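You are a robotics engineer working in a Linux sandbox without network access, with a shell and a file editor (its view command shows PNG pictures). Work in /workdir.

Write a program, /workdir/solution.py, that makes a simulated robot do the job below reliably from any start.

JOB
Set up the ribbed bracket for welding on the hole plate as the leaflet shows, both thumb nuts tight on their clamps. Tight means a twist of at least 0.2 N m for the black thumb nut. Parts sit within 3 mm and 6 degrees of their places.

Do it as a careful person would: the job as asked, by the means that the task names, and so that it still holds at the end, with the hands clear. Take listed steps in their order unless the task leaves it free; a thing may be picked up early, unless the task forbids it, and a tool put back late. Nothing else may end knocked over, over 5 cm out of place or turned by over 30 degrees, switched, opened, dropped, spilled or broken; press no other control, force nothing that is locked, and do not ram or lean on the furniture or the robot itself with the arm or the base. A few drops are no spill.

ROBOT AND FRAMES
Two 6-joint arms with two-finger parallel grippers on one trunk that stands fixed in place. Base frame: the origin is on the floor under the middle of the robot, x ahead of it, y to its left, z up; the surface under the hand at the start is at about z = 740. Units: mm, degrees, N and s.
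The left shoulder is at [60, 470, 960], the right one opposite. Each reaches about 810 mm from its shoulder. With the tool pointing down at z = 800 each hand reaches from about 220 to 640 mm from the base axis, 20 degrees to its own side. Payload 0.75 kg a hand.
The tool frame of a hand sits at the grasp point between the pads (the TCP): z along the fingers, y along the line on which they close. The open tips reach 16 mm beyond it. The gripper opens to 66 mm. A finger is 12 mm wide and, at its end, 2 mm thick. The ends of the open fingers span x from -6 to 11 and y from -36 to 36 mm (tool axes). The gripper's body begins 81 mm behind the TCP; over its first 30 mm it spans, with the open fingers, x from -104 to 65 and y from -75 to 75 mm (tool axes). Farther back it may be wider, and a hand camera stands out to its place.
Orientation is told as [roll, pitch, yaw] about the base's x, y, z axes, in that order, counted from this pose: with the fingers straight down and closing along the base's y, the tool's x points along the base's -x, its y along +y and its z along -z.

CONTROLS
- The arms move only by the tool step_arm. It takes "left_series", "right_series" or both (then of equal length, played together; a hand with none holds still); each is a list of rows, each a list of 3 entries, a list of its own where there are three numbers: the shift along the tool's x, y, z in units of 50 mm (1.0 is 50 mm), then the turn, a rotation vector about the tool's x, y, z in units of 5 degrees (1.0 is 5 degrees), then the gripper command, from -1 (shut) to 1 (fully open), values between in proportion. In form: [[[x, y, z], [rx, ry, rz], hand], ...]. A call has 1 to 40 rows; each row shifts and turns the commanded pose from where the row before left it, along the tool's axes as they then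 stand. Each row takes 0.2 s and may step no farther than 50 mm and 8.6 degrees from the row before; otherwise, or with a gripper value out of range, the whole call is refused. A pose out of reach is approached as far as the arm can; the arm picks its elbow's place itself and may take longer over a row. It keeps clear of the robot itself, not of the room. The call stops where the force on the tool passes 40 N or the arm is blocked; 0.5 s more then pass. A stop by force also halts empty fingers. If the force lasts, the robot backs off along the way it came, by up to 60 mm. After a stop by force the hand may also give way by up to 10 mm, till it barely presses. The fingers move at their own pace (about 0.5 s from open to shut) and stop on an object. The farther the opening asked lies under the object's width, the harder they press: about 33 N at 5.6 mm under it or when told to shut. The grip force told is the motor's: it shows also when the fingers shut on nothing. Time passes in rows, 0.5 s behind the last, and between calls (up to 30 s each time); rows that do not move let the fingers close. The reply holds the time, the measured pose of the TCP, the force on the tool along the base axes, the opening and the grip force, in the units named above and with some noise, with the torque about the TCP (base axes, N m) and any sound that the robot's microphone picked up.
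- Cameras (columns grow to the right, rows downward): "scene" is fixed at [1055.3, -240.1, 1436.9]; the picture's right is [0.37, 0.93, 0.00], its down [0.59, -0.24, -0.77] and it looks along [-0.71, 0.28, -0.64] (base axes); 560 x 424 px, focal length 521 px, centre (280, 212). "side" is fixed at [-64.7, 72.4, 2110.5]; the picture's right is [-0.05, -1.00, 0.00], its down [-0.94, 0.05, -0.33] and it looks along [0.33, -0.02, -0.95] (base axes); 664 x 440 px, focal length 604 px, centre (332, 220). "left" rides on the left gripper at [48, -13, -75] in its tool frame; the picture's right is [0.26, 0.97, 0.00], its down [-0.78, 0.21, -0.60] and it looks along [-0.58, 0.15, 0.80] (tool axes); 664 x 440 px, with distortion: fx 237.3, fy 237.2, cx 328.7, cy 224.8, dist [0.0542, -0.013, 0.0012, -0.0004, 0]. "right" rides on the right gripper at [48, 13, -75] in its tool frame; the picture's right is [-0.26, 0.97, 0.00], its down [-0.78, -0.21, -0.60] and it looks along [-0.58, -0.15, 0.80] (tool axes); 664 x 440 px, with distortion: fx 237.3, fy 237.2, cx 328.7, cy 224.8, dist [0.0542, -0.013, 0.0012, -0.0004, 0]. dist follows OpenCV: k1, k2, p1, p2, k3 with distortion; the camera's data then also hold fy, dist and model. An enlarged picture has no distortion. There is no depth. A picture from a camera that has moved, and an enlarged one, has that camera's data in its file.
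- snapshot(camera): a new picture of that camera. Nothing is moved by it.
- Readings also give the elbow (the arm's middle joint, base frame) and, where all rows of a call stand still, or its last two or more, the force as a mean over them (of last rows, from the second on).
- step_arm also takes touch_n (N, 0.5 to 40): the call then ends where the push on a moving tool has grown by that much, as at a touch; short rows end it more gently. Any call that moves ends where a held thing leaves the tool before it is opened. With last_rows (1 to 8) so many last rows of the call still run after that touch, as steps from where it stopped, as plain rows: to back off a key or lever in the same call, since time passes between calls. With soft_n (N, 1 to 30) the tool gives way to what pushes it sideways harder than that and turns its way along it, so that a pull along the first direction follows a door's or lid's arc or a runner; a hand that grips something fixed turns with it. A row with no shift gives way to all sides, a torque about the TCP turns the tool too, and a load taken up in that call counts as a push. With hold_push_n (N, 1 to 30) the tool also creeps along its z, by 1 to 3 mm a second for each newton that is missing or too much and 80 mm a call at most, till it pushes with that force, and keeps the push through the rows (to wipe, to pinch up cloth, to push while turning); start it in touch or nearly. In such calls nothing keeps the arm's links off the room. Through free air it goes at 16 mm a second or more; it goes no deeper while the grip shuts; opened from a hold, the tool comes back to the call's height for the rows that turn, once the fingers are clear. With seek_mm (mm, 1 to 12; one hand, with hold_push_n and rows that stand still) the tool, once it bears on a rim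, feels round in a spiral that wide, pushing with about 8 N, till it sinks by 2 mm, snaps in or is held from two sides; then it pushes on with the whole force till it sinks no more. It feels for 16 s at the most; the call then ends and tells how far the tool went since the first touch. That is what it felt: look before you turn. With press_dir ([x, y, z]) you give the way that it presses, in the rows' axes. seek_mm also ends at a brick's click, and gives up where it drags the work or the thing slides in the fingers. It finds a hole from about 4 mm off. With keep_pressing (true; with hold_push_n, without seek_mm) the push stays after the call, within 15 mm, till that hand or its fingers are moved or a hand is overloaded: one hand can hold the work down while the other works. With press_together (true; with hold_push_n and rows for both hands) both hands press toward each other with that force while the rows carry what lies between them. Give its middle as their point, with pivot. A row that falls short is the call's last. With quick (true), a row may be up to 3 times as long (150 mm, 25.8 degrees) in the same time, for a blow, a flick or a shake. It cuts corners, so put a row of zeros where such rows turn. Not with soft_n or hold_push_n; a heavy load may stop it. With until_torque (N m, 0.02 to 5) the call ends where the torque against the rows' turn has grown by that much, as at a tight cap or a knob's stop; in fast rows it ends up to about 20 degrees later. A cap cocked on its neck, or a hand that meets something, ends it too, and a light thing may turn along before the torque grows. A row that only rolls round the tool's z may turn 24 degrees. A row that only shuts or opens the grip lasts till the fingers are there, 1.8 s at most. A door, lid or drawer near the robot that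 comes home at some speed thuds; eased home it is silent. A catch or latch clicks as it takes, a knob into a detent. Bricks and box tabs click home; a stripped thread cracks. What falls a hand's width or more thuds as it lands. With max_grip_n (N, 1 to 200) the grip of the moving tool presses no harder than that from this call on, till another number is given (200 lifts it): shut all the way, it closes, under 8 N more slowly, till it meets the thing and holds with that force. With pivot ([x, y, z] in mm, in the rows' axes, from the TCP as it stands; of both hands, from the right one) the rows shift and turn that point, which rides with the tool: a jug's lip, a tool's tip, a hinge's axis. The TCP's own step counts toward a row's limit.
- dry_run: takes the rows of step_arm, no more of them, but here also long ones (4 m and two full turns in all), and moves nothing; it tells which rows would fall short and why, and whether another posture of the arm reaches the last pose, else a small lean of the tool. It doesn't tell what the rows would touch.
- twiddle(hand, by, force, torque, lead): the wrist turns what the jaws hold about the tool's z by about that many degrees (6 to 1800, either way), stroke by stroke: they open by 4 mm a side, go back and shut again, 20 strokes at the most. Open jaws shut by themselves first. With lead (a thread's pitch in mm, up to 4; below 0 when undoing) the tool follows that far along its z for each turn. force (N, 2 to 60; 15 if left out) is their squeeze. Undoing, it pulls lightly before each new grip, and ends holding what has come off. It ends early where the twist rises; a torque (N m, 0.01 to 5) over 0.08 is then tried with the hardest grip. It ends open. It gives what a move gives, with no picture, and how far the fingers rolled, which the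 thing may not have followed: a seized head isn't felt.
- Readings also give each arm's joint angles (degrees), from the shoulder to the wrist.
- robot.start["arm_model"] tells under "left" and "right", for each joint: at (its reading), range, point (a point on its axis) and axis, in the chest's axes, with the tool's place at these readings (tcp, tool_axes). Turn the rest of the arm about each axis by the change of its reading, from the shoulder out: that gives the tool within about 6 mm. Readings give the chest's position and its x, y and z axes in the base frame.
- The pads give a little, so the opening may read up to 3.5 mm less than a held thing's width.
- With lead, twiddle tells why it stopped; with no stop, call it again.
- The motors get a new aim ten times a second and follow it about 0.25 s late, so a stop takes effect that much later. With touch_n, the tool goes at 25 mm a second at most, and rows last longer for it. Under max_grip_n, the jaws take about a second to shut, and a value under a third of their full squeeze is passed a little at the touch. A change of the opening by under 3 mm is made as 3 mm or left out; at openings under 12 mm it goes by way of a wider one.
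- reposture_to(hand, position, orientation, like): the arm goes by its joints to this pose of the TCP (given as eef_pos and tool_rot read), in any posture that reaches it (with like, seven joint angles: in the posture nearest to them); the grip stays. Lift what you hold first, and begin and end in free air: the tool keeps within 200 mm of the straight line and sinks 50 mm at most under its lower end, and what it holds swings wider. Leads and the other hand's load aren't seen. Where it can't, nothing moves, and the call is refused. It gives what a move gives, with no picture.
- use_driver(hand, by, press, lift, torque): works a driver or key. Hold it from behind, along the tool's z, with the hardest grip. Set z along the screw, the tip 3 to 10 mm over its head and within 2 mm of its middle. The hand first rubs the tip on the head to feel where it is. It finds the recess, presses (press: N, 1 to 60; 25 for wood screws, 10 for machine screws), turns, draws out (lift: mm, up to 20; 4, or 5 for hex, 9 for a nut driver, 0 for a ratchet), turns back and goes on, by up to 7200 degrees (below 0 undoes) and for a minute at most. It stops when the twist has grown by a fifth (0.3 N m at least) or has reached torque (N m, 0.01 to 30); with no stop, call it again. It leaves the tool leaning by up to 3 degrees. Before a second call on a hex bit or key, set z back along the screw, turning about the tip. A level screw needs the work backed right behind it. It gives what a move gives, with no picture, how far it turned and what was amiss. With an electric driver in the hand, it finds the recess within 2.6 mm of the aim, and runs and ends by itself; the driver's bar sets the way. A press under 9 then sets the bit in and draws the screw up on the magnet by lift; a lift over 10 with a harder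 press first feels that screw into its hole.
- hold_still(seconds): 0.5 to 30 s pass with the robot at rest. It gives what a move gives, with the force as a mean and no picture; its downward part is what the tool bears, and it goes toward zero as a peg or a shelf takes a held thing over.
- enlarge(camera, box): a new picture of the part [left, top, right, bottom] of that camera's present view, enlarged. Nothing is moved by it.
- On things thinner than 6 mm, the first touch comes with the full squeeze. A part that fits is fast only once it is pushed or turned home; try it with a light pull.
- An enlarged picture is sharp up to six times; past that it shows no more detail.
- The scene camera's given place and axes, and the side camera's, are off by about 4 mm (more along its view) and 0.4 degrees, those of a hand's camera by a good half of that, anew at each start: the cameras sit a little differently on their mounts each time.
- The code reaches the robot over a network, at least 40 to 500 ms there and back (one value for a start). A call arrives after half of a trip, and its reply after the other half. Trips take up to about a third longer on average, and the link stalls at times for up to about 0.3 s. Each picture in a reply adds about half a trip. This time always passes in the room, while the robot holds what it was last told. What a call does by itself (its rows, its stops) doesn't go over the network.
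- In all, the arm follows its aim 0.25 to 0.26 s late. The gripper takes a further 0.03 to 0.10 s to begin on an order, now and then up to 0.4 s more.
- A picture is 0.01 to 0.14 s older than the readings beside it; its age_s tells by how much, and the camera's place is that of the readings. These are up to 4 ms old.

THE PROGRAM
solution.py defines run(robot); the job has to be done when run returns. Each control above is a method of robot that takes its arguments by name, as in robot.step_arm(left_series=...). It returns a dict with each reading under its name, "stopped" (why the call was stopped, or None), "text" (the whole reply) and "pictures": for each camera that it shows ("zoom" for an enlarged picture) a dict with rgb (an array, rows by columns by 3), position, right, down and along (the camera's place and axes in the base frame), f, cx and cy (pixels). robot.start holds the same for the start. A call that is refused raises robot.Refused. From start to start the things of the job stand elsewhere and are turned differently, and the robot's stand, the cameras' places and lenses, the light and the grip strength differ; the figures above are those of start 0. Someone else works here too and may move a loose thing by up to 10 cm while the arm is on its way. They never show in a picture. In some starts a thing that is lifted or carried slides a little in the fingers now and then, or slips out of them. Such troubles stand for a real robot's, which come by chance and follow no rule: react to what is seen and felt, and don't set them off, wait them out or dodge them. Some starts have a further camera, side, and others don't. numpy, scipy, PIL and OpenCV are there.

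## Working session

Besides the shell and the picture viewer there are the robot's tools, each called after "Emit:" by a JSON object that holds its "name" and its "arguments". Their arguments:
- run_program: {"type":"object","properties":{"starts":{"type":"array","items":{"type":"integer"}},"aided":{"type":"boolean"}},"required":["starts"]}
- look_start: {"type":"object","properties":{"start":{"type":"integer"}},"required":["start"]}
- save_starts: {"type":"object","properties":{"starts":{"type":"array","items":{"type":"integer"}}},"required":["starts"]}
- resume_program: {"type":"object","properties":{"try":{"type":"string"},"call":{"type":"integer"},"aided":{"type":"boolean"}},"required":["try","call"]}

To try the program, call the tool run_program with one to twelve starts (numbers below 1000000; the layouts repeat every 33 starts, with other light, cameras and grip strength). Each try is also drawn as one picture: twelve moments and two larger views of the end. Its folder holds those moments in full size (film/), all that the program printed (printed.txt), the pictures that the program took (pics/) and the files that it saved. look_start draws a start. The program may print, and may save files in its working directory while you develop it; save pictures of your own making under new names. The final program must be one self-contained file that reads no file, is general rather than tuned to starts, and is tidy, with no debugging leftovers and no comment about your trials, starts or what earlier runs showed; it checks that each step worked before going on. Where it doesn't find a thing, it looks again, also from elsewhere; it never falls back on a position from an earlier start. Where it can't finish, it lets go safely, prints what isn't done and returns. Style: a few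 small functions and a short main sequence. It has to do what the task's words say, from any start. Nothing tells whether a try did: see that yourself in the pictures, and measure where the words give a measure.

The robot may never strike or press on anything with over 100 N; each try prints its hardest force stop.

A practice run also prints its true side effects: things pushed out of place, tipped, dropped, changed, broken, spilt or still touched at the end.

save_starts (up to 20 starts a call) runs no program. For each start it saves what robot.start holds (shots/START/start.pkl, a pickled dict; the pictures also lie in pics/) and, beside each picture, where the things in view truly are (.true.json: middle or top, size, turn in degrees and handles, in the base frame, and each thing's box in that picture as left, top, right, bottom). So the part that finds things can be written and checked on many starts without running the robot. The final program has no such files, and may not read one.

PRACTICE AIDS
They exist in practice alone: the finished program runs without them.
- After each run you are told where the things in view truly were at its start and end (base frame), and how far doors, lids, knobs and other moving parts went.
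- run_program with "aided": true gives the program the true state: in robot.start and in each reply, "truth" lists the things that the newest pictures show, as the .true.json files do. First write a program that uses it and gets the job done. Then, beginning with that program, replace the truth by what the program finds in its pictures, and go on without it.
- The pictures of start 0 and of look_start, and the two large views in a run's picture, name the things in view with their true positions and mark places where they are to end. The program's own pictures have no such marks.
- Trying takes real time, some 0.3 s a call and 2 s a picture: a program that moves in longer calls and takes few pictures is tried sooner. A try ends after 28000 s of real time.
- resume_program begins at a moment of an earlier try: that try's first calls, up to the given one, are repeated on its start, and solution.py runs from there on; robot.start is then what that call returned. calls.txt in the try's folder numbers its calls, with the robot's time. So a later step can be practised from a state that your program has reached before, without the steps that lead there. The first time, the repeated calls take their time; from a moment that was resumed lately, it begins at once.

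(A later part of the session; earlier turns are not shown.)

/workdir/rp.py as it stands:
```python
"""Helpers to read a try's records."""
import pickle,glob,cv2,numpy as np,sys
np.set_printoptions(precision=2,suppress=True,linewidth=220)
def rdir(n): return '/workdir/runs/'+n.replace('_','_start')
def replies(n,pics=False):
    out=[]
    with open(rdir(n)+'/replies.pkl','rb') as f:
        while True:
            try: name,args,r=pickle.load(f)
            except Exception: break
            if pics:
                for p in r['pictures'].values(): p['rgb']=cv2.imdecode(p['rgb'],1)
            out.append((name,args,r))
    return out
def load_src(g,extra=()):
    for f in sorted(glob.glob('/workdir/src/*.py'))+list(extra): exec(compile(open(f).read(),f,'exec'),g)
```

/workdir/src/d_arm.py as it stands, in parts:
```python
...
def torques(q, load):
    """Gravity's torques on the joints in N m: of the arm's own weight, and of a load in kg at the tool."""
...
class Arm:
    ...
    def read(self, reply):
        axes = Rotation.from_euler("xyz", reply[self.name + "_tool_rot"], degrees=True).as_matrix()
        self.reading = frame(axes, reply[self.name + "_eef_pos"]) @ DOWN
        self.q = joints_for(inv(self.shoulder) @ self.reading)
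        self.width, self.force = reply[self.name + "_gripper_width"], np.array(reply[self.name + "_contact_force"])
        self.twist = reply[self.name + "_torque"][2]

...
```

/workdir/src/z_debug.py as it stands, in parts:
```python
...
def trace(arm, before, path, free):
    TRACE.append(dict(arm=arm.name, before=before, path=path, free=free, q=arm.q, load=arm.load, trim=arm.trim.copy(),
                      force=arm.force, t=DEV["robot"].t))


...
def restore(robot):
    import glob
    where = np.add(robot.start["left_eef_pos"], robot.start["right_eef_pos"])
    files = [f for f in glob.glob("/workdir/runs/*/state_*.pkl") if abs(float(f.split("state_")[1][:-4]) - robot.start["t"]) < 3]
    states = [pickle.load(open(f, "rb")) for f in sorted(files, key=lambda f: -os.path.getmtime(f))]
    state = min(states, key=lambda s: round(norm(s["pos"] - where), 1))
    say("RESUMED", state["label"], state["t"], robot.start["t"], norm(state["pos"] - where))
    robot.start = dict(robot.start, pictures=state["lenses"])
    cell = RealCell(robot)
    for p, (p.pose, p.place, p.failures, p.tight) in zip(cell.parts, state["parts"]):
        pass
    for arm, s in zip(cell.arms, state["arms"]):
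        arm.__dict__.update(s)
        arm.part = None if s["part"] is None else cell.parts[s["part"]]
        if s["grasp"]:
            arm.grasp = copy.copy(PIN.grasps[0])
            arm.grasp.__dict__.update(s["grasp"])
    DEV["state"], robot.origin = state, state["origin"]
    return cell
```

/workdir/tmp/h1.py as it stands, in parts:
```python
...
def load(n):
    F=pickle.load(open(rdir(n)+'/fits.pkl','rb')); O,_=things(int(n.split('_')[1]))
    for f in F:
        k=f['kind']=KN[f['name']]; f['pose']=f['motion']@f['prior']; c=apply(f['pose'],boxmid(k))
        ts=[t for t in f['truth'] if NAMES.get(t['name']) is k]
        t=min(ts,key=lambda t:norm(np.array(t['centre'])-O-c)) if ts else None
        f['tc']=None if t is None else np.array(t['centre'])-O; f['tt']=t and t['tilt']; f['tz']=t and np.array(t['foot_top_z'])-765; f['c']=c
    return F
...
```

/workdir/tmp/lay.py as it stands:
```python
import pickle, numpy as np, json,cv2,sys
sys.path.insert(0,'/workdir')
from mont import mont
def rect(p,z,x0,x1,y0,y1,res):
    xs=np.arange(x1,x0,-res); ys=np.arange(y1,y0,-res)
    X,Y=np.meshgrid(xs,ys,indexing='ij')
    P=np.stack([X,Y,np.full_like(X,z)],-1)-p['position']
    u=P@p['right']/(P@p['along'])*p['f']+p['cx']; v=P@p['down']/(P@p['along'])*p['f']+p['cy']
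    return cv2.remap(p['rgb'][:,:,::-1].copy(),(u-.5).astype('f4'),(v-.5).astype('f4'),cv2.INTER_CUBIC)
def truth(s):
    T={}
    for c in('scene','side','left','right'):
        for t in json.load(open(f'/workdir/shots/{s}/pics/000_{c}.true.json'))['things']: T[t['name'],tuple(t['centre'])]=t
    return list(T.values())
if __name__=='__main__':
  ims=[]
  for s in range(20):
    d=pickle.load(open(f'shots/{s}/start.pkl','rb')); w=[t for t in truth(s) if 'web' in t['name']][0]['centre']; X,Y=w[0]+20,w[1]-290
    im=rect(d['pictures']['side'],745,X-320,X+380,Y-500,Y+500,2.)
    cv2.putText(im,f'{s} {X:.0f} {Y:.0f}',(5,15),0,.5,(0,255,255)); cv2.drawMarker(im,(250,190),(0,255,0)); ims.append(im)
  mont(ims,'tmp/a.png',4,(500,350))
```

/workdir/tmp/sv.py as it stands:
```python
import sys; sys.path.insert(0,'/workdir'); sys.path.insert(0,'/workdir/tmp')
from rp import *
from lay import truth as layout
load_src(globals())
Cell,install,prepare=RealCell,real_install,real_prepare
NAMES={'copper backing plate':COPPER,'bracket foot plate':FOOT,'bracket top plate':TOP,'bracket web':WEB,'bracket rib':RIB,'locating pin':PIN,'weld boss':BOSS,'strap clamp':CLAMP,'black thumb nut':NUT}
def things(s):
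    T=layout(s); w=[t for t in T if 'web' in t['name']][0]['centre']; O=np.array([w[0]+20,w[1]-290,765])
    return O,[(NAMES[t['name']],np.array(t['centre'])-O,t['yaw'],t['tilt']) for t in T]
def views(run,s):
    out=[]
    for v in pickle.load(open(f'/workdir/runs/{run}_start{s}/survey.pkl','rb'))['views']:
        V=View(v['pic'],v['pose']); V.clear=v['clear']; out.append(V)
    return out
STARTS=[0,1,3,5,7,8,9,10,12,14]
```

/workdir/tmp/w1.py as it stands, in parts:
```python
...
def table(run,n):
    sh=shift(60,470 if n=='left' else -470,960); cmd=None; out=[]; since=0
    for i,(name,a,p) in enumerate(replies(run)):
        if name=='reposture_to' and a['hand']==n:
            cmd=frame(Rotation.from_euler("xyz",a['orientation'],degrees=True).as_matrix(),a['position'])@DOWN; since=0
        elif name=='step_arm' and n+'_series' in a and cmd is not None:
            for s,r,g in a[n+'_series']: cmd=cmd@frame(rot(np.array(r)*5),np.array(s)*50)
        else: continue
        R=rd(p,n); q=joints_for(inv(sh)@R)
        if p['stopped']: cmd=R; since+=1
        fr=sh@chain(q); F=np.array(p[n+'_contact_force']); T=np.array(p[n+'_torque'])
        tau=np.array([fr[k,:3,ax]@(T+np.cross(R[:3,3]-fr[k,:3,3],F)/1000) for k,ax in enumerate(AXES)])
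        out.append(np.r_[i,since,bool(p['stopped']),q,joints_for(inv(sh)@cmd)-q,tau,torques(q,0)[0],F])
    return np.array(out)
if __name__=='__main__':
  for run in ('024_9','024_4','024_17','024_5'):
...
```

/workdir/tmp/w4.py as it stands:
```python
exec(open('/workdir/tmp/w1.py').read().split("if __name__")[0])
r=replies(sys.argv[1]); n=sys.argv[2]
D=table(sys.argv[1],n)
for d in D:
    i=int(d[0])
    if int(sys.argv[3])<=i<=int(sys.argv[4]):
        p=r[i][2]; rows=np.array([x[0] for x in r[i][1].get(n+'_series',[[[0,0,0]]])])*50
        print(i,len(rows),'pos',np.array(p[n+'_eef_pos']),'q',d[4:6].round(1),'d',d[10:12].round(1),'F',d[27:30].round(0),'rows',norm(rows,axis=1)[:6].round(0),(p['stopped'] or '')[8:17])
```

```bash
cd /workdir; export OMP_NUM_THREADS=1; python3 tmp/w4.py 024_5 right 146 166; python3 tmp/w4.py 024_6 right 112 136; python3 - <<'E'
from rp import *
R=replies('024_5')
for i in (147,151,158): print(R[i][2]['text'][:420]); print(np.array([r[0] for r in R[i][1]['right_series']][:7])*50)
E
```

```text
146 6 pos [442.3  64.9 803.9] q [-20.5  38.9] d [-0.6 -0.6] F [-19. -20.   7.] rows [4. 3. 4. 3. 1. 0.] 
147 22 pos [440.1  62.6 792.2] q [-19.7  39.5] d [0. 0.] F [ 0.  1. -1.] rows [ 2.  0. 24.  1.  2.  2.] in row 18
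148 5 pos [441.3  64.2 799.6] q [-19.9  38.4] d [-3.7 -0.1] F [ 12.  14. -21.] rows [48.  4.  3.  1.  0.] 
149 3 pos [441.8  64.3 797.8] q [-19.9  38.8] d [-2.4  0.2] F [ 22.  25. -14.] rows [18.  1.  0.] 
150 5 pos [441.7  64.7 797.5] q [-19.9  39. ] d [-0.5 -0.1] F [ 7.  8. -1.] rows [14.  3.  2.  1.  0.] 
151 22 pos [441.5  64.7 797.3] q [-19.9  39. ] d [0. 0.] F [ 2.  3. -0.] rows [ 5.  1. 24.  1.  2.  2.] in row 6 
152 6 pos [441.4  64.7 797.5] q [-20.   39.2] d [-0.5 -0.8] F [-14. -15.  -4.] rows [13.  4.  6. 24. 24.  0.] 
153 5 pos [441.4  64.8 797.8] q [-20.   39.1] d [-0.5 -0.8] F [-10. -12.  -3.] rows [5. 2. 2. 1. 0.] 
154 22 pos [440.8  63.5 794.9] q [-19.9  39.4] d [0. 0.] F [-7. -6. -2.] rows [ 2.  4. 25.  1.  3.  2.] in row 6 
155 4 pos [441.8  64.4 797.5] q [-20.   39.1] d [-0.6 -0.7] F [-12. -15.  -5.] rows [18.  2.  3.  0.] 
156 5 pos [441.8  64.7 798. ] q [-19.9  38.9] d [-0.5 -0.6] F [-4. -6. -2.] rows [5. 2. 2. 1. 0.] 
157 6 pos [440.3  63.6 799.5] q [-20.   38.6] d [0. 0.] F [ 6.  6. -2.] rows [37.  4.  5.  4.  2.  0.] in row 5 
158 5 pos [440.8  63.  796.9] q [-20.  39.] d [0. 0.] F [ 6.  6. -1.] rows [46.  5. 10.  3.  0.] in row 3 
159 9 pos [440.2  63.5 797.9] q [-20.   38.8] d [0. 0.] F [-4. -5. -2.] rows [25. 25.  2.  3.  3.  8.] in row 6 
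161 7 pos [440.1  62.4 797.8] q [-20.   38.9] d [0. 0.] F [ 7.  8. -2.] rows [26. 26.  8. 12.  8.  4.] in row 4 
162 9 pos [440.1  62.3 799.4] q [-20.1  38.7] d [0. 0.] F [ 7.  8. -1.] rows [25. 25.  4.  7.  7.  7.] in row 6 
163 12 pos [440.   62.8 802.9] q [-20.2  38.2] d [0. 0.] F [ 7.  6. -2.] rows [45.  7.  4.  4.  4.  4.] in row 6 
164 7 pos [440.3  62.9 803. ] q [-20.2  38.1] d [0. 0.] F [ 4.  5. -1.] rows [25. 25.  7. 10.  7.  3.] in row 4 
165 7 pos [440.2  62.4 800.9] q [-20.1  38.4] d [0. 0.] F [ 6.  8. -2.] rows [49.  6.  8.  8.  5.  3.] in row 3 
166 12 pos [440.3  62.7 801. ] q [-20.2  38.5] d [0. 0.] F [ 6.  6. -0.] rows [49.  2.  4.  4.  4.  4.] in row 3 
113 5 pos [439.   63.6 809. ] q [-20.9  38. ] d [-1.1 -0.8] F [-10. -11.   0.] rows [1. 4. 4. 2. 0.] 
115 2 pos [436.8  63.2 803.3] q [-21.1  39.5] d [0. 0.] F [-7. -9. -1.] rows [25.  0.] in row 2 
116 4 pos [438.1  63.3 803.5] q [-21.1  39.5] d [0. 0.] F [-0. -0. -2.] rows [46.  4.  2.  0.] in row 3 
117 5 pos [437.5  63.4 805.1] q [-21.2  39.4] d [0. 0.] F [-1. -1. -1.] rows [45.  2.  3.  1.  0.] in row 5 
119 6 pos [436.2  61.8 808.3] q [-21.2  38.5] d [0. 0.] F [-0. -0. -1.] rows [25. 25.  8.  8.  4.  0.] in row 5 
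120 6 pos [437.3  61.5 807.4] q [-21.4  39. ] d [0. 0.] F [-2. -2. -2.] rows [44.  5. 11.  5.  2.  0.] in row 3 
121 9 pos [437.1  61.5 808.8] q [-21.4  38.7] d [0. 0.] F [-4. -4. -2.] rows [47.  3.  1.  3.  8.  4.] in row 5 
122 6 pos [436.   59.5 806.4] q [-21.7  39.8] d [0. 0.] F [ 2.  2. -1.] rows [25. 25.  7.  7.  3.  0.] in row 3 
123 6 pos [436.4  59.7 815.7] q [-21.9  38.2] d [0. 0.] F [-3. -3. -1.] rows [28. 26.  8.  5.  3.  0.] in row 6 
124 7 pos [437.9  61.1 815.8] q [-22.   38.5] d [0. 0.] F [-6. -6. -2.] rows [43.  2.  4.  7.  2.  1.] in row 4 
126 4 pos [437.2  59.3 813.6] q [-22.   38.7] d [0. 0.] F [-1. -1. -1.] rows [49.  7.  4.  0.] in row 3 
127 6 pos [438.5  61.2 818.5] q [-22.1  38.1] d [0. 0.] F [-2. -2. -1.] rows [48.  4.  5.  4.  2.  0.] in row 5 
128 6 pos [438.6  60.9 821.2] q [-22.2  37.8] d [0. 0.] F [-2. -3. -1.] rows [42.  7.  4.  3.  1.  0.] in row 6 
129 4 pos [436.5  57.5 815.7] q [-22.2  38.6] d [0. 0.] F [2. 2. 0.] rows [25. 25.  4.  0.] in row 4 
130 5 pos [439.2  61.6 827.3] q [-22.4  36.9] d [-3.9 -0.3] F [ 17.  19. -19.] rows [48.  5.  5.  2.  0.] 
131 1 pos [439.   59.9 824. ] q [-22.4  37.4] d [0. 0.] F [-6. -6. -3.] rows [0.] (right ha
133 3 pos [439.4  60.8 827.4] q [-22.5  37.1] d [-3.6 -0.8] F [ 18.  21. -22.] rows [48.  3.  0.] 
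134 1 pos [439.9  60.1 826.6] q [-22.4  36.9] d [0. 0.] F [ 2.  3. -1.] rows [0.] (right ha
135 2 pos [441.7  61.5 832.9] q [-22.6  36.2] d [-3.4 -0.2] F [ 14.  17. -18.] rows [49.  0.] 
136 1 pos [440.5  59.6 828.5] q [-22.6  37. ] d [-2.2 -0.8] F [15. 16. -6.] rows [0.] 
t: 348.6
left_eef_pos: [304.3, 469.7, 1034.7]
left_tool_rot: [0.0, -0.1, 0.2]
left_contact_force: [0.8, 0.4, 0.0]
left_torque: [0.04, 0.01, 0.0]
left_gripper_width: 65.8
left_finger_force: 0.1
left_joint angles: [0.1, -21.5, 0.0, 116.6, 0.0, 84.9, 0.2]
left_elbow: [5.1, 470.1, 1261.1]
right_eef_pos: [440.1, 62.6, 792.2]
right_tool_rot: [-0.8, 31.8, -92.9]
right_contact_force: [0.3, 0.6, -1.2]
right_torque: [0.02, 0.1
[[  0.92  -2.28   0.41]
 [  0.43  -0.15   0.15]
 [ 15.82   1.89 -18.36]
 [  0.11  -0.69  -0.23]
 [ -1.52   1.43  -0.91]
 [ -1.13   0.91  -0.67]
 [ -1.04   0.24  -0.01]]
t: 356.3
left_eef_pos: [304.3, 469.7, 1034.8]
left_tool_rot: [0.0, -0.1, 0.2]
left_contact_force: [-0.1, 1.1, 0.3]
left_torque: [0.03, -0.01, 0.01]
left_gripper_width: 65.8
left_finger_force: 0.0
left_joint angles: [0.1, -21.5, 0.0, 116.6, 0.0, 84.9, 0.2]
left_elbow: [5.1, 470.1, 1261.1]
right_eef_pos: [441.5, 64.7, 797.3]
right_tool_rot: [-0.3, 32.3, -92.5]
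right_contact_force: [2.3, 3.0, -0.3]
right_torque: [0.04, 
[[  4.46   0.88  -2.25]
 [  0.58  -0.44   0.25]
 [ 15.99   2.04 -18.29]
 [  0.11  -0.68  -0.23]
 [ -1.52   1.44  -0.91]
 [ -1.13   0.91  -0.67]
 [ -1.05   0.23  -0.  ]]
t: 369.6
left_eef_pos: [304.3, 469.7, 1034.8]
left_tool_rot: [0.0, -0.1, 0.2]
left_contact_force: [-0.5, -0.1, 0.2]
left_torque: [0.0, 0.02, 0.04]
left_gripper_width: 65.8
left_finger_force: 0.1
left_joint angles: [0.1, -21.6, 0.0, 116.6, 0.0, 84.9, 0.2]
left_elbow: [5.1, 470.1, 1261.1]
right_eef_pos: [440.8, 63.0, 796.9]
right_tool_rot: [-0.8, 31.8, -92.9]
right_contact_force: [6.2, 6.1, -1.3]
right_torque: [-0.23, 
[[ 30.51   7.11 -33.62]
 [  2.19  -0.55  -4.1 ]
 [  6.58   1.44  -6.75]
 [  1.22  -0.25  -2.17]
 [  0.     0.     0.  ]]
```

```bash
cd /workdir; export OMP_NUM_THREADS=1; python3 tmp/w1.py; cat tmp/w3.py; python3 tmp/w3.py 024_5 295 346
```

```text
024_9 l 552  | -0.00 0.00 -0.12 e0.26 d0.14 | -0.24 -0.40 0.92 e0.82 d0.52 | -0.14 1.65 -4.24 e0.80 d0.36 | 0.04 -2.30 0.39 e0.25 d0.15 | 0.02 -1.50 -0.66 e0.48 d0.26 | 0.71 0.00 -0.02 e0.40 d0.24
024_9 r 246  | 0.01 0.00 -0.02 e0.18 d0.12 | -0.21 -0.11 -0.17 e0.70 d0.56 | -0.07 -0.03 -0.30 e0.32 d0.27 | -0.04 -1.25 0.09 e0.24 d0.19 | 0.00 -0.35 -0.16 e0.31 d0.25 | -1.54 0.00 0.00 e0.35 d0.29
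024_4 l 65  | -0.02 0.00 0.05 e0.12 d0.11 | -0.24 -0.04 -0.60 e0.52 d0.50 | -0.09 -0.21 0.33 e0.35 d0.28 | -0.06 -1.19 -0.06 e0.29 d0.24 | -0.00 -0.39 -0.07 e0.27 d0.23 | -1.85 0.00 0.06 e0.35 d0.29
024_4 r 94  | -0.04 0.00 0.03 e0.19 d0.15 | -0.27 -0.12 -0.34 e0.73 d0.66 | -0.09 0.05 -0.09 e0.48 d0.32 | -0.32 -1.38 0.19 e0.27 d0.26 | -0.03 -1.27 -0.22 e0.33 d0.27 | 0.28 0.00 -0.12 e0.31 d0.31
024_17 l 44  | -0.04 0.00 -0.01 e0.17 d0.17 | -0.24 0.00 -0.77 e0.46 d0.46 | -0.16 -0.24 0.33 e0.32 d0.30 | -0.13 -1.21 0.01 e0.16 d0.14 | -0.00 -0.46 -0.05 e0.26 d0.22 | -0.82 0.00 -0.04 e0.24 d0.25
024_17 r 89  | -0.00 0.00 -0.01 e0.14 d0.11 | -0.22 -0.03 -0.68 e0.53 d0.53 | -0.09 -0.01 -0.18 e0.35 d0.29 | -0.30 -1.14 0.07 e0.20 d0.17 | -0.03 -0.83 -0.20 e0.26 d0.24 | 1.15 0.00 -0.01 e0.28 d0.21
024_5 l 61  | -0.03 0.00 0.05 e0.18 d0.15 | -0.19 -0.07 -0.38 e0.60 d0.55 | -0.10 -0.12 -0.00 e0.34 d0.28 | -0.29 -0.85 0.04 e0.18 d0.14 | 0.01 -0.11 -0.14 e0.30 d0.28 | -0.92 0.00 0.09 e0.23 d0.20
024_5 r 40  | -0.03 0.00 -0.07 e0.15 d0.15 | -0.24 0.01 -0.90 e0.58 d0.61 | -0.09 -0.08 -0.05 e0.34 d0.34 | -0.20 -1.02 0.07 e0.26 d0.23 | -0.04 -0.64 -0.02 e0.27 d0.28 | -0.62 0.00 -0.04 e0.37 d0.31
exec(open('/workdir/tmp/sv.py').read())
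T=pickle.load(open(rdir(sys.argv[1])+'/trace.pkl','rb'))
for t in T:
    if float(sys.argv[2])<t['t']<float(sys.argv[3]):
        print(f"{t['t']:.0f} {t['arm'][0]} {'F' if t['free'] else 'c'} L{t['load']} n{len(t['path'])} q",t['q'][1:3].round(0),'move',(t['path'][-1]-t['before'])[:3].round(1),'miss',(t['path'][-1]-t['q']),'trim',t['trim'][:3],'F',t['force'].round(0))
298 r F L0.39 n32 q [-22.  38.] move [ -1.4  21.6 -47.8] miss [-0.06 -0.41  0.94  0.55 -0.47 -0.61] trim [-0.07 -0.04 -0.07] F [-17. -19.  -0.]
301 r F L0.39 n4 q [-22.  40.] move [-0.2  0.1  2.2] miss [ 0.01 -0.01 -0.6  -0.26  0.65  0.33] trim [-0.08 -0.21  0.64] F [-2. -2. -1.]
302 r F L0.39 n1 q [-22.  40.] move [ 0.  -0.  -0.6] miss [ 0.03 -0.03 -0.11 -0.18 -0.03  0.22] trim [-0.07 -0.21  0.28] F [-8. -8. -7.]
305 r c L0.39 n5 q [-21.  40.] move [0.1 1.2 0.1] miss [ 0.04  0.04  0.31 -0.17 -0.12  0.07] trim [-0.07 -0.21  0.26] F [2. 2. 2.]
307 r c L0.39 n4 q [-20.  40.] move [0.  0.9 0.3] miss [-0.01  0.11 -0.   -0.07 -0.02  0.07] trim [-0.07 -0.21  0.26] F [0. 0. 1.]
309 r c L0.39 n4 q [-19.  40.] move [-0.  1. -0.] miss [ 0.04  0.3   0.   -0.02 -0.53 -0.23] trim [-0.07 -0.21  0.26] F [-15. -16.   5.]
315 r c L0.0 n6 q [-23.  39.] move [ 0.  -4.2 -0.7] miss [ 0.01 -0.41  0.65  0.38 -0.63 -0.43] trim [-0.07 -0.21  0.26] F [ 5.  6. -8.]
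320 r F L0.0 n13 q [-51.  98.] move [-30.4 -28.2  59.7] miss [-0.09  0.03  0.06 -0.13 -0.18  0.11] trim [-0.07 -0.21  0.26] F [ 2. -1.  5.]
323 r F L0.0 n6 q [-47.  99.] move [-0.   4.   0.8] miss [-0.03 -0.04 -0.1  -0.49 -0.16  0.15] trim [-0.09 -0.21  0.27] F [ 2. -1.  6.]
324 r F L0.0 n1 q [-47.  99.] move [-0.  -0.  -0.1] miss [-0.02 -0.04 -0.1   0.29 -0.06 -0.27] trim [-0.09 -0.21  0.25] F [-2. -1. -2.]
326 r F L0.0 n1 q [-47.  99.] move [-0.  -0.  -0.1] miss [-0.03 -0.03 -0.08  0.25  0.02 -0.25] trim [-0.09 -0.21  0.24] F [-2. -1. -2.]
328 r c L0.0 n4 q [-45.  99.] move [-0.   2.3 -0.3] miss [-0.02  0.09 -0.1   0.55 -0.24 -0.51] trim [-0.09 -0.21  0.22] F [-8. -3.  6.]
329 r c L0.0 n1 q [-45.  99.] move [-0.   0.1 -0.1] miss [-0.03  0.09 -0.08 -0.54 -0.19  0.59] trim [-0.09 -0.21  0.22] F [-5. -1.  4.]
333 r c L0.41 n6 q [-50.  99.] move [-0.  -5.2  0.2] miss [ 0.01 -0.04  0.12 -0.32 -0.28  0.39] trim [-0.09 -0.21  0.22] F [ 12.   5. -14.]
338 r F L0.41 n17 q [-21.  37.] move [ 30.6  28.4 -61.1] miss [ 0.02 -0.22  0.59  0.36 -0.56 -0.27] trim [-0.09 -0.21  0.22] F [-14. -16.  -0.]
341 r F L0.41 n3 q [-21.  39.] move [0.1 0.1 1.8] miss [-0.03  0.05 -0.04  0.1   0.06 -0.15] trim [-0.09 -0.26  0.58] F [-4. -6.  0.]
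344 r c L0.41 n5 q [-20.  39.] move [-0.1  1.5 -0.3] miss [ 0.11  0.54 -0.01 -0.5   0.08  0.04] trim [-0.09 -0.25  0.57] F [-19. -20.   7.]
```

```bash
cd /workdir; export OMP_NUM_THREADS=1; cat > tmp/w5.py <<'E'
exec(open('/workdir/tmp/w1.py').read().split("if __name__")[0])
r=replies(sys.argv[1]); n=sys.argv[2]
D=table(sys.argv[1],n); prev=None
for d in D:
    i=int(d[0]); q=d[3:9]; aim=q+d[9:15]
    if int(sys.argv[3])<=i<=int(sys.argv[4]):
        print(i,len(r[i][1].get(n+'_series',[])),'q',q[3:].round(0),'daim',(aim-prev[1])[3:].round(2),'dq',(q-prev[0])[3:].round(2),'d',d[12:15].round(2),'tau',d[18:21].round(2), np.array(r[i][2][n+'_joint angles'])[4:])
    prev=q,aim
E
python3 tmp/w5.py 024_5 right 110 146
```

```text
112 18 q [-16.  74. -27.] daim [-16.6  -11.92 -26.7 ] dq [-16.39 -11.12 -27.71] d [-0.27 -0.26  0.46] tau [ 0.23  2.64 -0.04] [-16.4  73.6 -27. ]
114 7 q [-17.  69. -26.] daim [-0.09 -3.88  1.21] dq [-0.35 -4.17  1.19] d [-0.    0.02  0.48] tau [-0.02  2.68 -0.04] [-16.6  69.5 -25.9]
115 5 q [-17.  68. -25.] daim [-0.17 -1.36  0.55] dq [-0.01 -1.43  0.4 ] d [-0.16  0.08  0.63] tau [0.36 2.51 0.01] [-16.7  68.1 -25.5]
116 1 q [-17.  68. -25.] daim [0. 0. 0.] dq [0.08 0.11 0.08] d [-0.24 -0.03  0.55] tau [ 0.2   2.74 -0.04] [-16.6  68.2 -25.4]
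117 7 q [-16.  73. -27.] daim [ 0.82  5.05 -1.9 ] dq [ 0.79  4.88 -1.24] d [-0.21  0.13 -0.11] tau [ 0.5  -1.43 -0.02] [-15.8  73.  -26.7]
119 33 q [ 25.  52. 129.] daim [ 42.08 -22.01 155.64] dq [ 40.93 -21.01 155.87] d [ 0.94 -0.86 -0.33] tau [-0.53  4.94 -0.08] [ 25.2  52.  129.2]
121 5 q [ 27.  49. 127.] daim [ 1.27 -1.83 -1.61] dq [ 1.76 -2.73 -2.04] d [0.44 0.04 0.1 ] tau [-0.21  0.28 -0.08] [ 26.9  49.3 127.2]
122 2 q [ 27.  50. 127.] daim [-0.29  0.67  0.23] dq [-0.07  0.68  0.11] d [0.23 0.03 0.22] tau [-0.7   2.34 -0.06] [ 27.   49.9 127.2]
124 6 q [ 27.  49. 127.] daim [ 0.55 -1.72 -0.75] dq [ 0.34 -1.36 -0.5 ] d [ 0.43 -0.33 -0.03] tau [ 0.18 -0.32 -0.01] [ 27.2  48.5 126.8]
125 5 q [ 27.  48. 126.] daim [ 0.33 -0.8  -0.5 ] dq [ 0.23 -0.9  -0.5 ] d [ 0.54 -0.22 -0.03] tau [-0.08  0.18 -0.06] [ 27.6  47.6 126.1]
126 5 q [ 28.  47. 126.] daim [ 0.33 -0.76 -0.5 ] dq [ 0.28 -0.26 -0.19] d [ 0.59 -0.72 -0.33] tau [-0.3   4.08 -0.1 ] [ 27.7  47.4 126. ]
128 1 q [ 28.  47. 126.] daim [-0.28  1.01  0.3 ] dq [ 0.28  0.04 -0.02] d [ 0.03  0.25 -0.01] tau [-0.2   0.9  -0.02] [ 28.   47.5 126.1]
129 1 q [ 28.  48. 126.] daim [0. 0. 0.] dq [-0.1   0.15  0.02] d [ 0.13  0.1  -0.03] tau [ 0.07 -3.73 -0.08] [ 27.9  47.6 126. ]
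130 7 q [ 26.  53. 129.] daim [-1.66  4.73  2.76] dq [-2.1   5.04  3.12] d [ 0.57 -0.21 -0.39] tau [-0.3  -1.23  0.06] [ 25.9  52.6 129.1]
132 14 q [46. 44. 72.] daim [ 19.55  -8.37 -56.45] dq [ 19.82  -8.56 -56.85] d [ 0.3  -0.03  0.01] tau [ 0.29  0.02 -0.03] [45.8 44.  72.2]
134 7 q [50. 40. 67.] daim [ 4.26 -3.87 -5.81] dq [ 4.65 -3.86 -5.87] d [-0.09 -0.04  0.07] tau [ 0.31  0.03 -0.04] [50.3 40.2 66.4]
135 2 q [49. 40. 67.] daim [-0.49 -0.03  0.17] dq [-0.78 -0.1   0.41] d [ 0.2   0.03 -0.17] tau [-0.21  0.38  0.06] [49.5 40.1 66.9]
136 2 q [49. 40. 67.] daim [ 0.3   0.09 -0.19] dq [ 0.04 -0.08 -0.01] d [ 0.45  0.2  -0.36] tau [-0.26  0.46  0.05] [49.5 40.1 66.9]
137 5 q [51. 39. 65.] daim [ 1.98 -1.51 -2.57] dq [ 1.63 -1.16 -2.27] d [ 0.81 -0.16 -0.66] tau [-0.47  1.85 -0.05] [51.3 38.8 64.6]
138 2 q [52. 39. 64.] daim [-0.  0.  0.] dq [ 1.09 -0.05 -1.1 ] d [-0.28 -0.11  0.44] tau [-0.26  1.07 -0.08] [52.2 38.8 63.5]
139 1 q [52. 39. 64.] daim [0. 0. 0.] dq [-0.03  0.02  0.03] d [-0.25 -0.13  0.41] tau [-0.12  0.79  0.02] [52.2 38.8 63.5]
140 7 q [48. 42. 69.] daim [-3.83  4.05  5.27] dq [-3.97  3.63  5.3 ] d [-0.11  0.29  0.38] tau [ 0.22 -2.75  0.07] [48.3 42.4 68.8]
142 18 q [ 26.  52. 129.] daim [-21.94   8.48  59.38] dq [-22.62   9.65  60.05] d [ 0.57 -0.88 -0.29] tau [-0.56  4.12 -0.07] [ 25.7  52.1 128.8]
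144 4 q [ 26.  50. 128.] daim [ 0.65 -2.2  -0.97] dq [ 0.55 -2.5  -0.9 ] d [ 0.67 -0.58 -0.36] tau [-0.28  1.49 -0.01] [ 26.2  49.7 128. ]
146 6 q [ 27.  49. 127.] daim [ 0.77 -0.81 -0.8 ] dq [ 1.34 -0.85 -0.96] d [ 0.09 -0.54 -0.2 ] tau [-0.23  4.45 -0.02] [ 27.5  48.7 127.1]
```

```bash
cd /workdir; ls -t exp tmp | head -100 | tr '\n' ' '; head -c 1200 $(ls -t exp/* | head -4)
```

```text
tmp: w5.py a.png h2.py h1.py harvest.py w4.py w3.py w2.py w1.py watchdog.sh o1.txt o2.txt replay.py mock.py sv.py fake.py ed.py src_v2 p3.py t4.py t3.py t2.py k7.py k6.py plot.py k5.py k4.py k3.py k2.py k1.py t1.py ps.txt p2.py p1.py f1.py vt.py src_old ramp2.pkl b5.py b4.py b3.py ramp.pkl b2.py band_404.pkl band_288.pkl b1.py g8.py g7.py g6.py g5.py g4.py lay.py id6.txt id5.txt id4.py id2_1055.pkl id3.py idres.pkl id2.py id1.py id_1055.pkl id_778.pkl id_1039.pkl g3.py ga.txt g2.py g1.py b.png geo3.pkl rect.py geo2.pkl geo1.pkl tr2.py tr.py m18.png m9.png m0.png mont.py  exp: land.py ik2.py ik.py survey.py body.py ==> exp/land.py <==

F0 = np.array([0.12, 0.15, 0.35, 0.15, 0.13, 0.05]); F1 = np.array([0, 0.09, 0.0, 0, 0, 0])


def follow(self, path, free=True):
    mode = DEV["mode"]
    scale = 0.02 if mode in (0,) else 0.1
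    ways = np.tanh(np.diff(path, axis=0, prepend=[self.q]) / 0.02)
    total = path[-1] - self.q
    last = path[-1] - (path[-4] if len(path) > 3 else self.q)
    ways[-1] = np.tanh(last / 0.02)
    if mode != 0:
        ways *= np.tanh((abs(path - self.q).max(0) / 0.1) ** 3)
    friction = (F0 + F1 * abs(sum(torques(path, self.load)))) * self.k
    aims = self.neutral(path) + friction * ways
    before = self.q
    end = self.neutral(path[-1])
    if mode in (0, 2):
        self.order([*aims, aims[-1], aims[-1], end])
    elif mode == 1:
        self.order([*aims, aims[-1]])
    elif mode == 3:
        w = np.where(abs(ways[-1]) > 0.1, np.sign(ways[-1]), 1)
        self.order([*aims, *(end + w * (friction[-1] + 0.25) * a for a in (1, 1, -0.9, -0.9, 0.8, 0.8, -0.65, -0.65, 0.5, 0.5, -0.3, 0.1, 0))])
    elif mode == 4:
        jig = np.array([0, 0, 0, 0, 0, 0.8])
        self.order([*aims, *(aims[-1] + jig * a for a in (1, -1, 1, -1, 0.5, 0))])
    miss = (path[-1] - self.q).clip(-0.5, 0.5)
==> exp/ik2.py <==


def both(cell, targets, still=0):
    series = {}
    for arm, poses in zip(cell.arms, targets):
        rows = []
        for pose in poses:
            step, arm.command = gap(SAME, inv(arm.command) @ pose), pose
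            rows.append([(step[:3] / 50).tolist(), (step[3:] / 5).tolist(), 1.0])
        series[arm.name + "_series"] = rows + [[[0, 0, 0], [0, 0, 0], 1.0]] * still
    return cell.arms[0].call("step_arm", **series)


def run(robot):
    cell = Cell(robot)
    role = [0, 33, 66, 99].index(int(os.getcwd().split("start")[-1])) if "start" in os.getcwd() else int(robot.start["left_eef_pos"][0] * 10) % 4
    say("role", role, os.getcwd())
    Q = [np.array([-25., -50, 80, 0, 60, 20]), np.array([15., -50, 80, 0, 60, -30])]
    for arm, q in zip(cell.arms, Q):
        arm.reposture(q + [0, -10, 10, 0, 0, 0])
        arm.follow(paced(np.array([arm.q, q]), 20), False)
    homes = [a.command for a in cell.arms]
    qh = [joints_for(inv(a.shoulder) @ a.command) for a in cell.arms]
    J = lambda k, j, s: (lambda x: cell.arms[k].shoulder @ chain(qh[k] + np.eye(6)[j] * s * x)[6])
    T = lambda k, j, s: (lambda x: motion(np.eye(6)[j] * s * x, homes[k][:3, 3]) @ homes[k])
    pats 
==> exp/ik.py <==

def both(cell, targets, still=0):
    series = {}
    for arm, poses in zip(cell.arms, targets):
        rows = []
        for pose in poses:
            step, arm.command = gap(SAME, inv(arm.command) @ pose), pose
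            rows.append([(step[:3] / 50).tolist(), (step[3:] / 5).tolist(), 1.0])
        series[arm.name + "_series"] = rows + [[[0, 0, 0], [0, 0, 0], 1.0]] * still
    return cell.arms[0].call("step_arm", **series)


def run(robot):
    cell = Cell(robot)
    Q = [np.array([-10., -25, 45, 10, 50, 20]), np.array([10., -45, 80, -20, 55, -30])]
    for arm, q in zip(cell.arms, Q):
        arm.reposture(q + [0, -25, 10, 0, 0, 0])
        arm.follow(paced(np.array([arm.q, q - [0, 8, 0, 0, 0, 0]]), 20), False)
    homes = [a.command for a in cell.arms]
    rng = np.random.default_rng(int(robot.start["left_eef_pos"][0] * 10))
    out, off = [], np.zeros(6)
    for i in range(130):
        size = rng.choice([0.15, 0.4, 1, 2.5])
        kind = rng.choice(3)
        d = rng.normal(size=6) * size * np.r_[[kind != 1] * 3, [0.2 * (kind != 0)] * 3]
        if norm(off[:3] + d[:3]) > 5: d[:3] *= -1
        if norm(off[3:] + d[3:]) > 1: d[3:] *= -1
        off = off + d
        r = b
==> exp/survey.py <==

def run(robot):
    cell = Cell(robot)
    wake_up(cell)
    views = []
    for arm in cell.arms:
        say("mount", gap(arm.told_mount, arm.mount))
        calibrate(cell, arm)
        say("errors", arm.errors)
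        for v in survey_views(cell, arm):
            views.append(dict(pic=dict(rgb=v.rgb, f=v.f, cx=v.centre[0] + .5, cy=v.centre[1] + .5), pose=v.pose, clear=v.clear, truth=robot.truth))
        cell.park(arm)
    pickle.dump(dict(views=views, bases=[motion(a.errors[:6]) @ a.base for a in cell.arms]), open("survey.pkl", "wb"))
```

```bash
cd /workdir; export OMP_NUM_THREADS=1; cat > tmp/w6.py <<'E'
exec(open('/workdir/tmp/sv.py').read())
rows=[]
for gi,n in enumerate(['024_%d'%s for s in (4,5,6,7,8,9,12,17)]):
    T=pickle.load(open(rdir(n)+'/trace.pkl','rb'))
    R=replies(n); stops=[(r[2]['t'],r[0]) for r in R if r[2].get('stopped') or r[0]=='reposture_to']
    ok=lambda t: not [s for s in stops if s[0]<=t] or ([s for s in stops if s[0]<=t][-1][1]=='reposture_to')
    for t in T:
        if t['free'] and ok(t['t']):
            p=t['path']; way=np.tanh((p[-1]-(p[-4] if len(p)>3 else t['before']))/0.02); st=np.tanh((abs(p-t['before']).max(0)/0.1)**3)
            own,ld=torques(t['q'],t['load'])
            rows.append(dict(g=2*gi+(t['arm']=='left'),miss=p[-1]-t['q'],trim=t['trim'],way=way,st=st,own=own,ld=ld,q=t['q'],n=len(p),last=p[-1]-(p[-2] if len(p)>1 else t['before'])))
A=lambda k: np.array([r[k] for r in rows])
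g,miss,trim,way,st,own,ld,q,n,last=map(A,'g miss trim way st own ld q n last'.split())
print(len(g))
for j in range(6):
    m=st[:,j]>0.9; o=(miss+trim)[m,j]
    X=np.c_[way[m,j],way[m,j]*abs(own+ld)[m,j],own[m,j],ld[m,j],last[m,j].clip(-2,2),np.eye(16)[g[m]]]
    c=np.linalg.lstsq(X,o,rcond=None)[0]; e=o-X@c
    far=q[m,2]<50; short=n[m]<5
    print(j+1,m.sum(),'miss rms %.2f  no-trim rms %.2f resid %.2f (far %.2f near %.2f, short %.2f) ac %.2f'%(miss[m,j].std(),o.std(),e.std(),e[far].std(),e[~far].std(),e[short].std(),np.corrcoef(e[1:],e[:-1])[0,1]),'coef',c[:5].round(3),'const',c[5:].mean().round(2),c[5:].std().round(2))
E
python3 tmp/w6.py; python3 - <<'E'
from rp import *
import glob,re
seen={}
for d in sorted(glob.glob('/workdir/runs/*')):
    try: R=replies(d.split('/')[-1].replace('_start','_'))
    except Exception: continue
    for i,(n,a,p) in enumerate(R):
        if p.get('stopped') and '40 N' not in p['stopped']:
            h='left' if 'left_series' in a else 'right'
            print(d[-12:],i,p['stopped'][:70],p[h+'_contact_force'],R[i-1][2][h+'_contact_force'])
E
```

```text
882
1 697 miss rms 0.16  no-trim rms 0.17 resid 0.16 (far 0.15 near 0.17, short 0.15) ac 0.32 coef [ 0.02 -0.   -0.    0.    0.15] const -0.01 0.05
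2 789 miss rms 0.22  no-trim rms 0.54 resid 0.35 (far 0.40 near 0.32, short 0.40) ac 0.68 coef [ 0.01  0.   -0.03 -0.03  0.06] const 0.03 0.26
3 817 miss rms 0.39  no-trim rms 0.75 resid 0.51 (far 0.63 near 0.44, short 0.60) ac 0.61 coef [ 0.19 -0.04  0.21  0.21  0.08] const -0.59 0.36
4 783 miss rms 0.26  no-trim rms 0.29 resid 0.19 (far 0.19 near 0.19, short 0.18) ac 0.27 coef [ 0.02 -0.04 -0.95 -0.3   0.06] const 0.06 0.09
5 819 miss rms 0.30  no-trim rms 0.38 resid 0.30 (far 0.33 near 0.27, short 0.32) ac 0.32 coef [ 0.04 -0.07 -0.51  0.77  0.05] const -0.05 0.15
6 802 miss rms 0.30  no-trim rms 0.29 resid 0.27 (far 0.23 near 0.29, short 0.24) ac 0.18 coef [ 0.06  0.    0.   -0.    0.07] const -0.01 0.06
/024_start12 392 stopped in row 40 (right hand): the held thing left the tool; the comm [-6.3, -5.9, 0.1] [-6.0, -5.7, 2.2]
/024_start12 409 stopped in row 20 (right hand): the held thing left the tool; the comm [-13.3, -12.7, -0.7] [-15.6, -14.1, 10.6]
/024_start12 432 stopped in row 39 (right hand): the held thing left the tool; the comm [-4.3, -3.2, -0.7] [10.3, 9.2, -2.5]
/024_start12 488 stopped in row 20 (right hand): the held thing left the tool; the comm [-12.7, -13.1, -0.9] [-12.9, -11.2, 12.4]Traceback (most recent call last):
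  File "<stdin>", line 10, in <module>
KeyError: 'left_contact_force'
```

```bash
cd /workdir; export OMP_NUM_THREADS=1; cat >> tmp/w6.py <<'E'
print('q3 ideal trim, long moves')
for lo,hi in((19,45),(45,60),(60,85),(85,160)):
    s=''
    for L in (0,1):
        for w in (-1,1):
            m=(q[:,2]>lo)&(q[:,2]<=hi)&((ld[:,1]>1)==L)&(way[:,2]*w>0.7)&(st[:,2]>.9)&(n>4)
            if m.sum()>1: s+=f" | L{L} w{w:+d} n{m.sum():3d} miss3 {miss[m,2].mean():5.2f}±{miss[m,2].std():.2f} o3 {(miss+trim)[m,2].mean():5.2f} o2 {(miss+trim)[m,1].mean():5.2f}"
    print(lo,hi,s)
for G in range(16):
    m=g==G; print(G,m.sum(),'trim2 %.2f±%.2f trim3 %.2f±%.2f'%(trim[m,1].mean(),trim[m,1].std(),trim[m,2].mean(),trim[m,2].std()),end=' ;' if G%2==0 else '\n')
E
python3 tmp/w6.py | tail -n +8
```

```text
q3 ideal trim, long moves
19 45  | L0 w-1 n 59 miss3  0.14±0.53 o3  0.26 o2 -0.21 | L0 w+1 n 22 miss3 -0.03±0.43 o3  0.10 o2 -0.09 | L1 w-1 n 16 miss3  0.32±0.35 o3  0.44 o2 -0.15
45 60  | L0 w-1 n 73 miss3  0.01±0.41 o3  0.09 o2 -0.12 | L0 w+1 n 61 miss3 -0.02±0.52 o3  0.28 o2 -0.19 | L1 w-1 n  2 miss3 -0.11±0.15 o3 -0.21 o2  0.07
60 85  | L0 w-1 n 64 miss3 -0.09±0.36 o3  0.00 o2 -0.11 | L0 w+1 n 84 miss3  0.06±0.41 o3  0.13 o2 -0.10
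85 160  | L0 w-1 n 27 miss3 -0.00±0.23 o3  0.07 o2 -0.09 | L0 w+1 n160 miss3 -0.02±0.32 o3  0.09 o2 -0.09
0 48 trim2 -0.26±0.25 trim3 0.54±0.58 ;1 38 trim2 -0.10±0.13 trim3 0.11±0.28
2 25 trim2 -0.06±0.12 trim3 0.02±0.28 ;3 27 trim2 -0.01±0.05 trim3 -0.01±0.18
4 44 trim2 -0.05±0.14 trim3 0.10±0.22 ;5 105 trim2 0.14±0.22 trim3 -0.24±0.41
6 27 trim2 0.05±0.12 trim3 -0.05±0.24 ;7 26 trim2 -0.11±0.09 trim3 0.17±0.29
8 34 trim2 -0.14±0.12 trim3 0.12±0.21 ;9 70 trim2 -0.01±0.04 trim3 -0.07±0.14
10 86 trim2 -0.02±0.09 trim3 0.14±0.25 ;11 170 trim2 -1.11±0.66 trim3 1.41±0.93
12 54 trim2 -0.01±0.06 trim3 -0.03±0.17 ;13 67 trim2 0.01±0.07 trim3 0.10±0.18
14 36 trim2 -0.19±0.20 trim3 0.26±0.33 ;15 25 trim2 -0.03±0.09 trim3 -0.03±0.25
```

```bash
cd /workdir; export OMP_NUM_THREADS=1; python3 - <<'E'
exec(open('/workdir/tmp/sv.py').read())
for n,a in (('024_9','left'),('024_4','right'),('024_6','left'),('024_17','right')):
    T=[t for t in pickle.load(open(rdir(n)+'/trace.pkl','rb')) if t['arm']==a and t['free']]
    print(n,' '.join(f"{t['t']:.0f}:{t['trim'][1]:.1f},{t['trim'][2]:.1f}" for t in T[::max(1,len(T)//45)]))
    print([(round(r[2]['t']),r[0][:4]) for r in replies(n) if (r[2].get('stopped') or r[0]=='reposture_to') and (r[1].get('hand')==a or a+'_series' in r[1])])
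E
```

```text
024_9 9:0.0,0.0 26:-0.0,0.0 39:-0.2,0.1 78:-0.1,0.2 87:-0.2,0.4 147:-0.1,0.0 160:-0.1,0.2 185:0.1,0.1 367:-0.0,0.4 379:-0.1,0.4 624:-0.4,0.4 636:-0.3,0.4 647:-0.3,0.6 659:-0.2,0.3 671:-0.2,0.4 838:-0.3,0.4 854:-1.3,1.8 858:-1.3,1.8 872:-1.3,1.3 887:-1.5,2.2 891:-1.6,2.3 907:-1.5,2.4 950:-1.9,2.5 966:-1.9,2.6 989:-1.9,2.5 1001:-1.6,2.5 1056:-1.6,2.5 1059:-2.1,3.2 1080:-2.1,3.2 1091:-1.9,2.6 1121:-1.9,2.7 1124:-2.1,3.0 1152:-2.0,2.8 1178:-2.1,3.0 1193:-1.3,1.1 1197:-1.4,2.1 1213:-1.6,2.2 1216:-1.5,1.6 1254:-1.5,1.6 1258:-1.2,0.8 1274:-1.2,1.4 1278:-1.2,1.3 1294:-1.3,1.4 1340:-1.3,1.5 1371:-1.3,1.4 1387:-1.4,1.4 1406:-1.4,1.6 1434:-1.0,0.5 1438:-1.1,1.5 1454:-1.3,1.5 1457:-1.3,1.4 1487:-1.3,1.4 1506:-1.3,1.4 1523:-1.2,1.3 1540:-1.2,1.3 1748:-0.9,0.2 1760:-1.2,1.0
[(1, 'repo')]
024_4 40:0.0,0.0 43:0.0,-0.0 46:-0.0,0.0 57:-0.0,0.0 61:0.0,-0.0 64:0.1,-0.1 70:0.0,0.0 96:0.0,0.0 99:0.0,-0.1 101:0.0,-0.0 105:0.1,-0.1 108:0.0,0.0 111:-0.0,0.2 138:-0.0,0.2 140:-0.0,0.3 149:0.0,-0.0 151:0.0,-0.0 153:0.0,-0.1 167:-0.0,0.2 250:-0.0,0.2 252:-0.1,0.2 254:-0.3,0.4 266:-0.4,0.5 268:-0.4,1.2 269:-0.4,1.2 270:-0.4,1.7 272:-0.4,1.3 273:-0.5,1.8 274:-0.5,1.8 287:-0.5,1.6 289:-0.4,0.9 298:-0.4,0.9 300:-0.7,1.4 301:-0.6,0.8 302:-0.6,1.1 303:-0.6,0.9 319:-0.6,0.9 321:-0.6,0.9 330:-0.6,0.9 332:-0.6,0.9 348:-0.4,0.6 406:-0.3,0.4 409:-0.3,-0.1 411:-0.4,0.4 414:-0.3,0.2 418:-0.4,0.5 421:-0.6,0.9 440:-0.7,1.1
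[(4, 'repo')]
024_6 8:0.0,0.0 17:-0.2,0.3 31:-0.1,0.2 40:-0.1,0.2 78:-0.2,0.2 83:0.1,-0.3 89:-0.4,1.0 140:0.1,-0.1 151:-0.0,0.1 154:-0.1,0.2 178:0.3,-0.5 190:0.3,-0.5 206:0.1,-0.1 353:0.0,-0.0 376:0.0,-0.1 389:-0.0,-0.1 392:0.2,-0.3 594:0.1,-0.2 624:0.3,-0.3 637:0.3,-0.3 640:0.2,-0.3 642:0.2,-0.3 806:0.2,-0.3 813:0.2,0.1 820:-0.1,0.1 864:-0.0,-0.1 878:-0.1,0.0 908:-0.1,0.0 920:0.0,0.0 935:0.0,-0.1 949:-0.0,0.0 952:0.1,-0.4 969:0.2,-0.5 993:0.2,-0.5 1008:0.2,-0.4 1010:0.2,0.1 1028:0.2,-0.5 1030:0.3,-0.5 1072:0.3,-0.3 1121:0.3,-0.4 1166:0.3,-0.5 1209:0.5,-0.8 1212:0.5,-0.9 1254:0.3,-0.8 1290:0.5,-0.9 1347:0.8,-1.9 1351:0.8,-0.9 1368:0.7,-1.0 1376:0.2,-0.1 1398:0.0,0.1 1405:-0.0,0.1 1412:-0.0,0.0 1431:-0.1,0.0
[(2, 'repo'), (799, 'step'), (802, 'repo'), (854, 'step'), (857, 'repo'), (1361, 'step'), (1363, 'repo')]
024_17 43:0.0,0.0 46:0.0,-0.0 50:0.0,-0.0 59:0.1,-0.1 63:0.0,-0.1 67:-0.0,-0.0 73:-0.0,-0.0 101:-0.2,0.2 104:-0.2,0.2 107:-0.2,0.2 110:-0.1,-0.2 114:-0.0,-0.2 118:-0.1,-0.1 146:-0.7,1.2 148:-0.7,1.0 149:-0.5,0.7 160:-0.5,0.6 162:-0.5,0.6 179:-0.4,0.6 196:-0.4,0.6 235:-0.4,0.6 237:-0.2,0.3 247:-0.2,0.3 250:-0.2,0.3 264:-0.1,0.2 267:-0.1,0.1 277:-0.1,0.1 280:-0.1,0.1 281:-0.0,0.1 306:0.0,0.1 308:-0.0,0.1 317:-0.0,0.1 319:-0.3,0.6 321:-0.3,0.5 322:-0.3,0.5 339:-0.3,0.4
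[(4, 'repo')]
```

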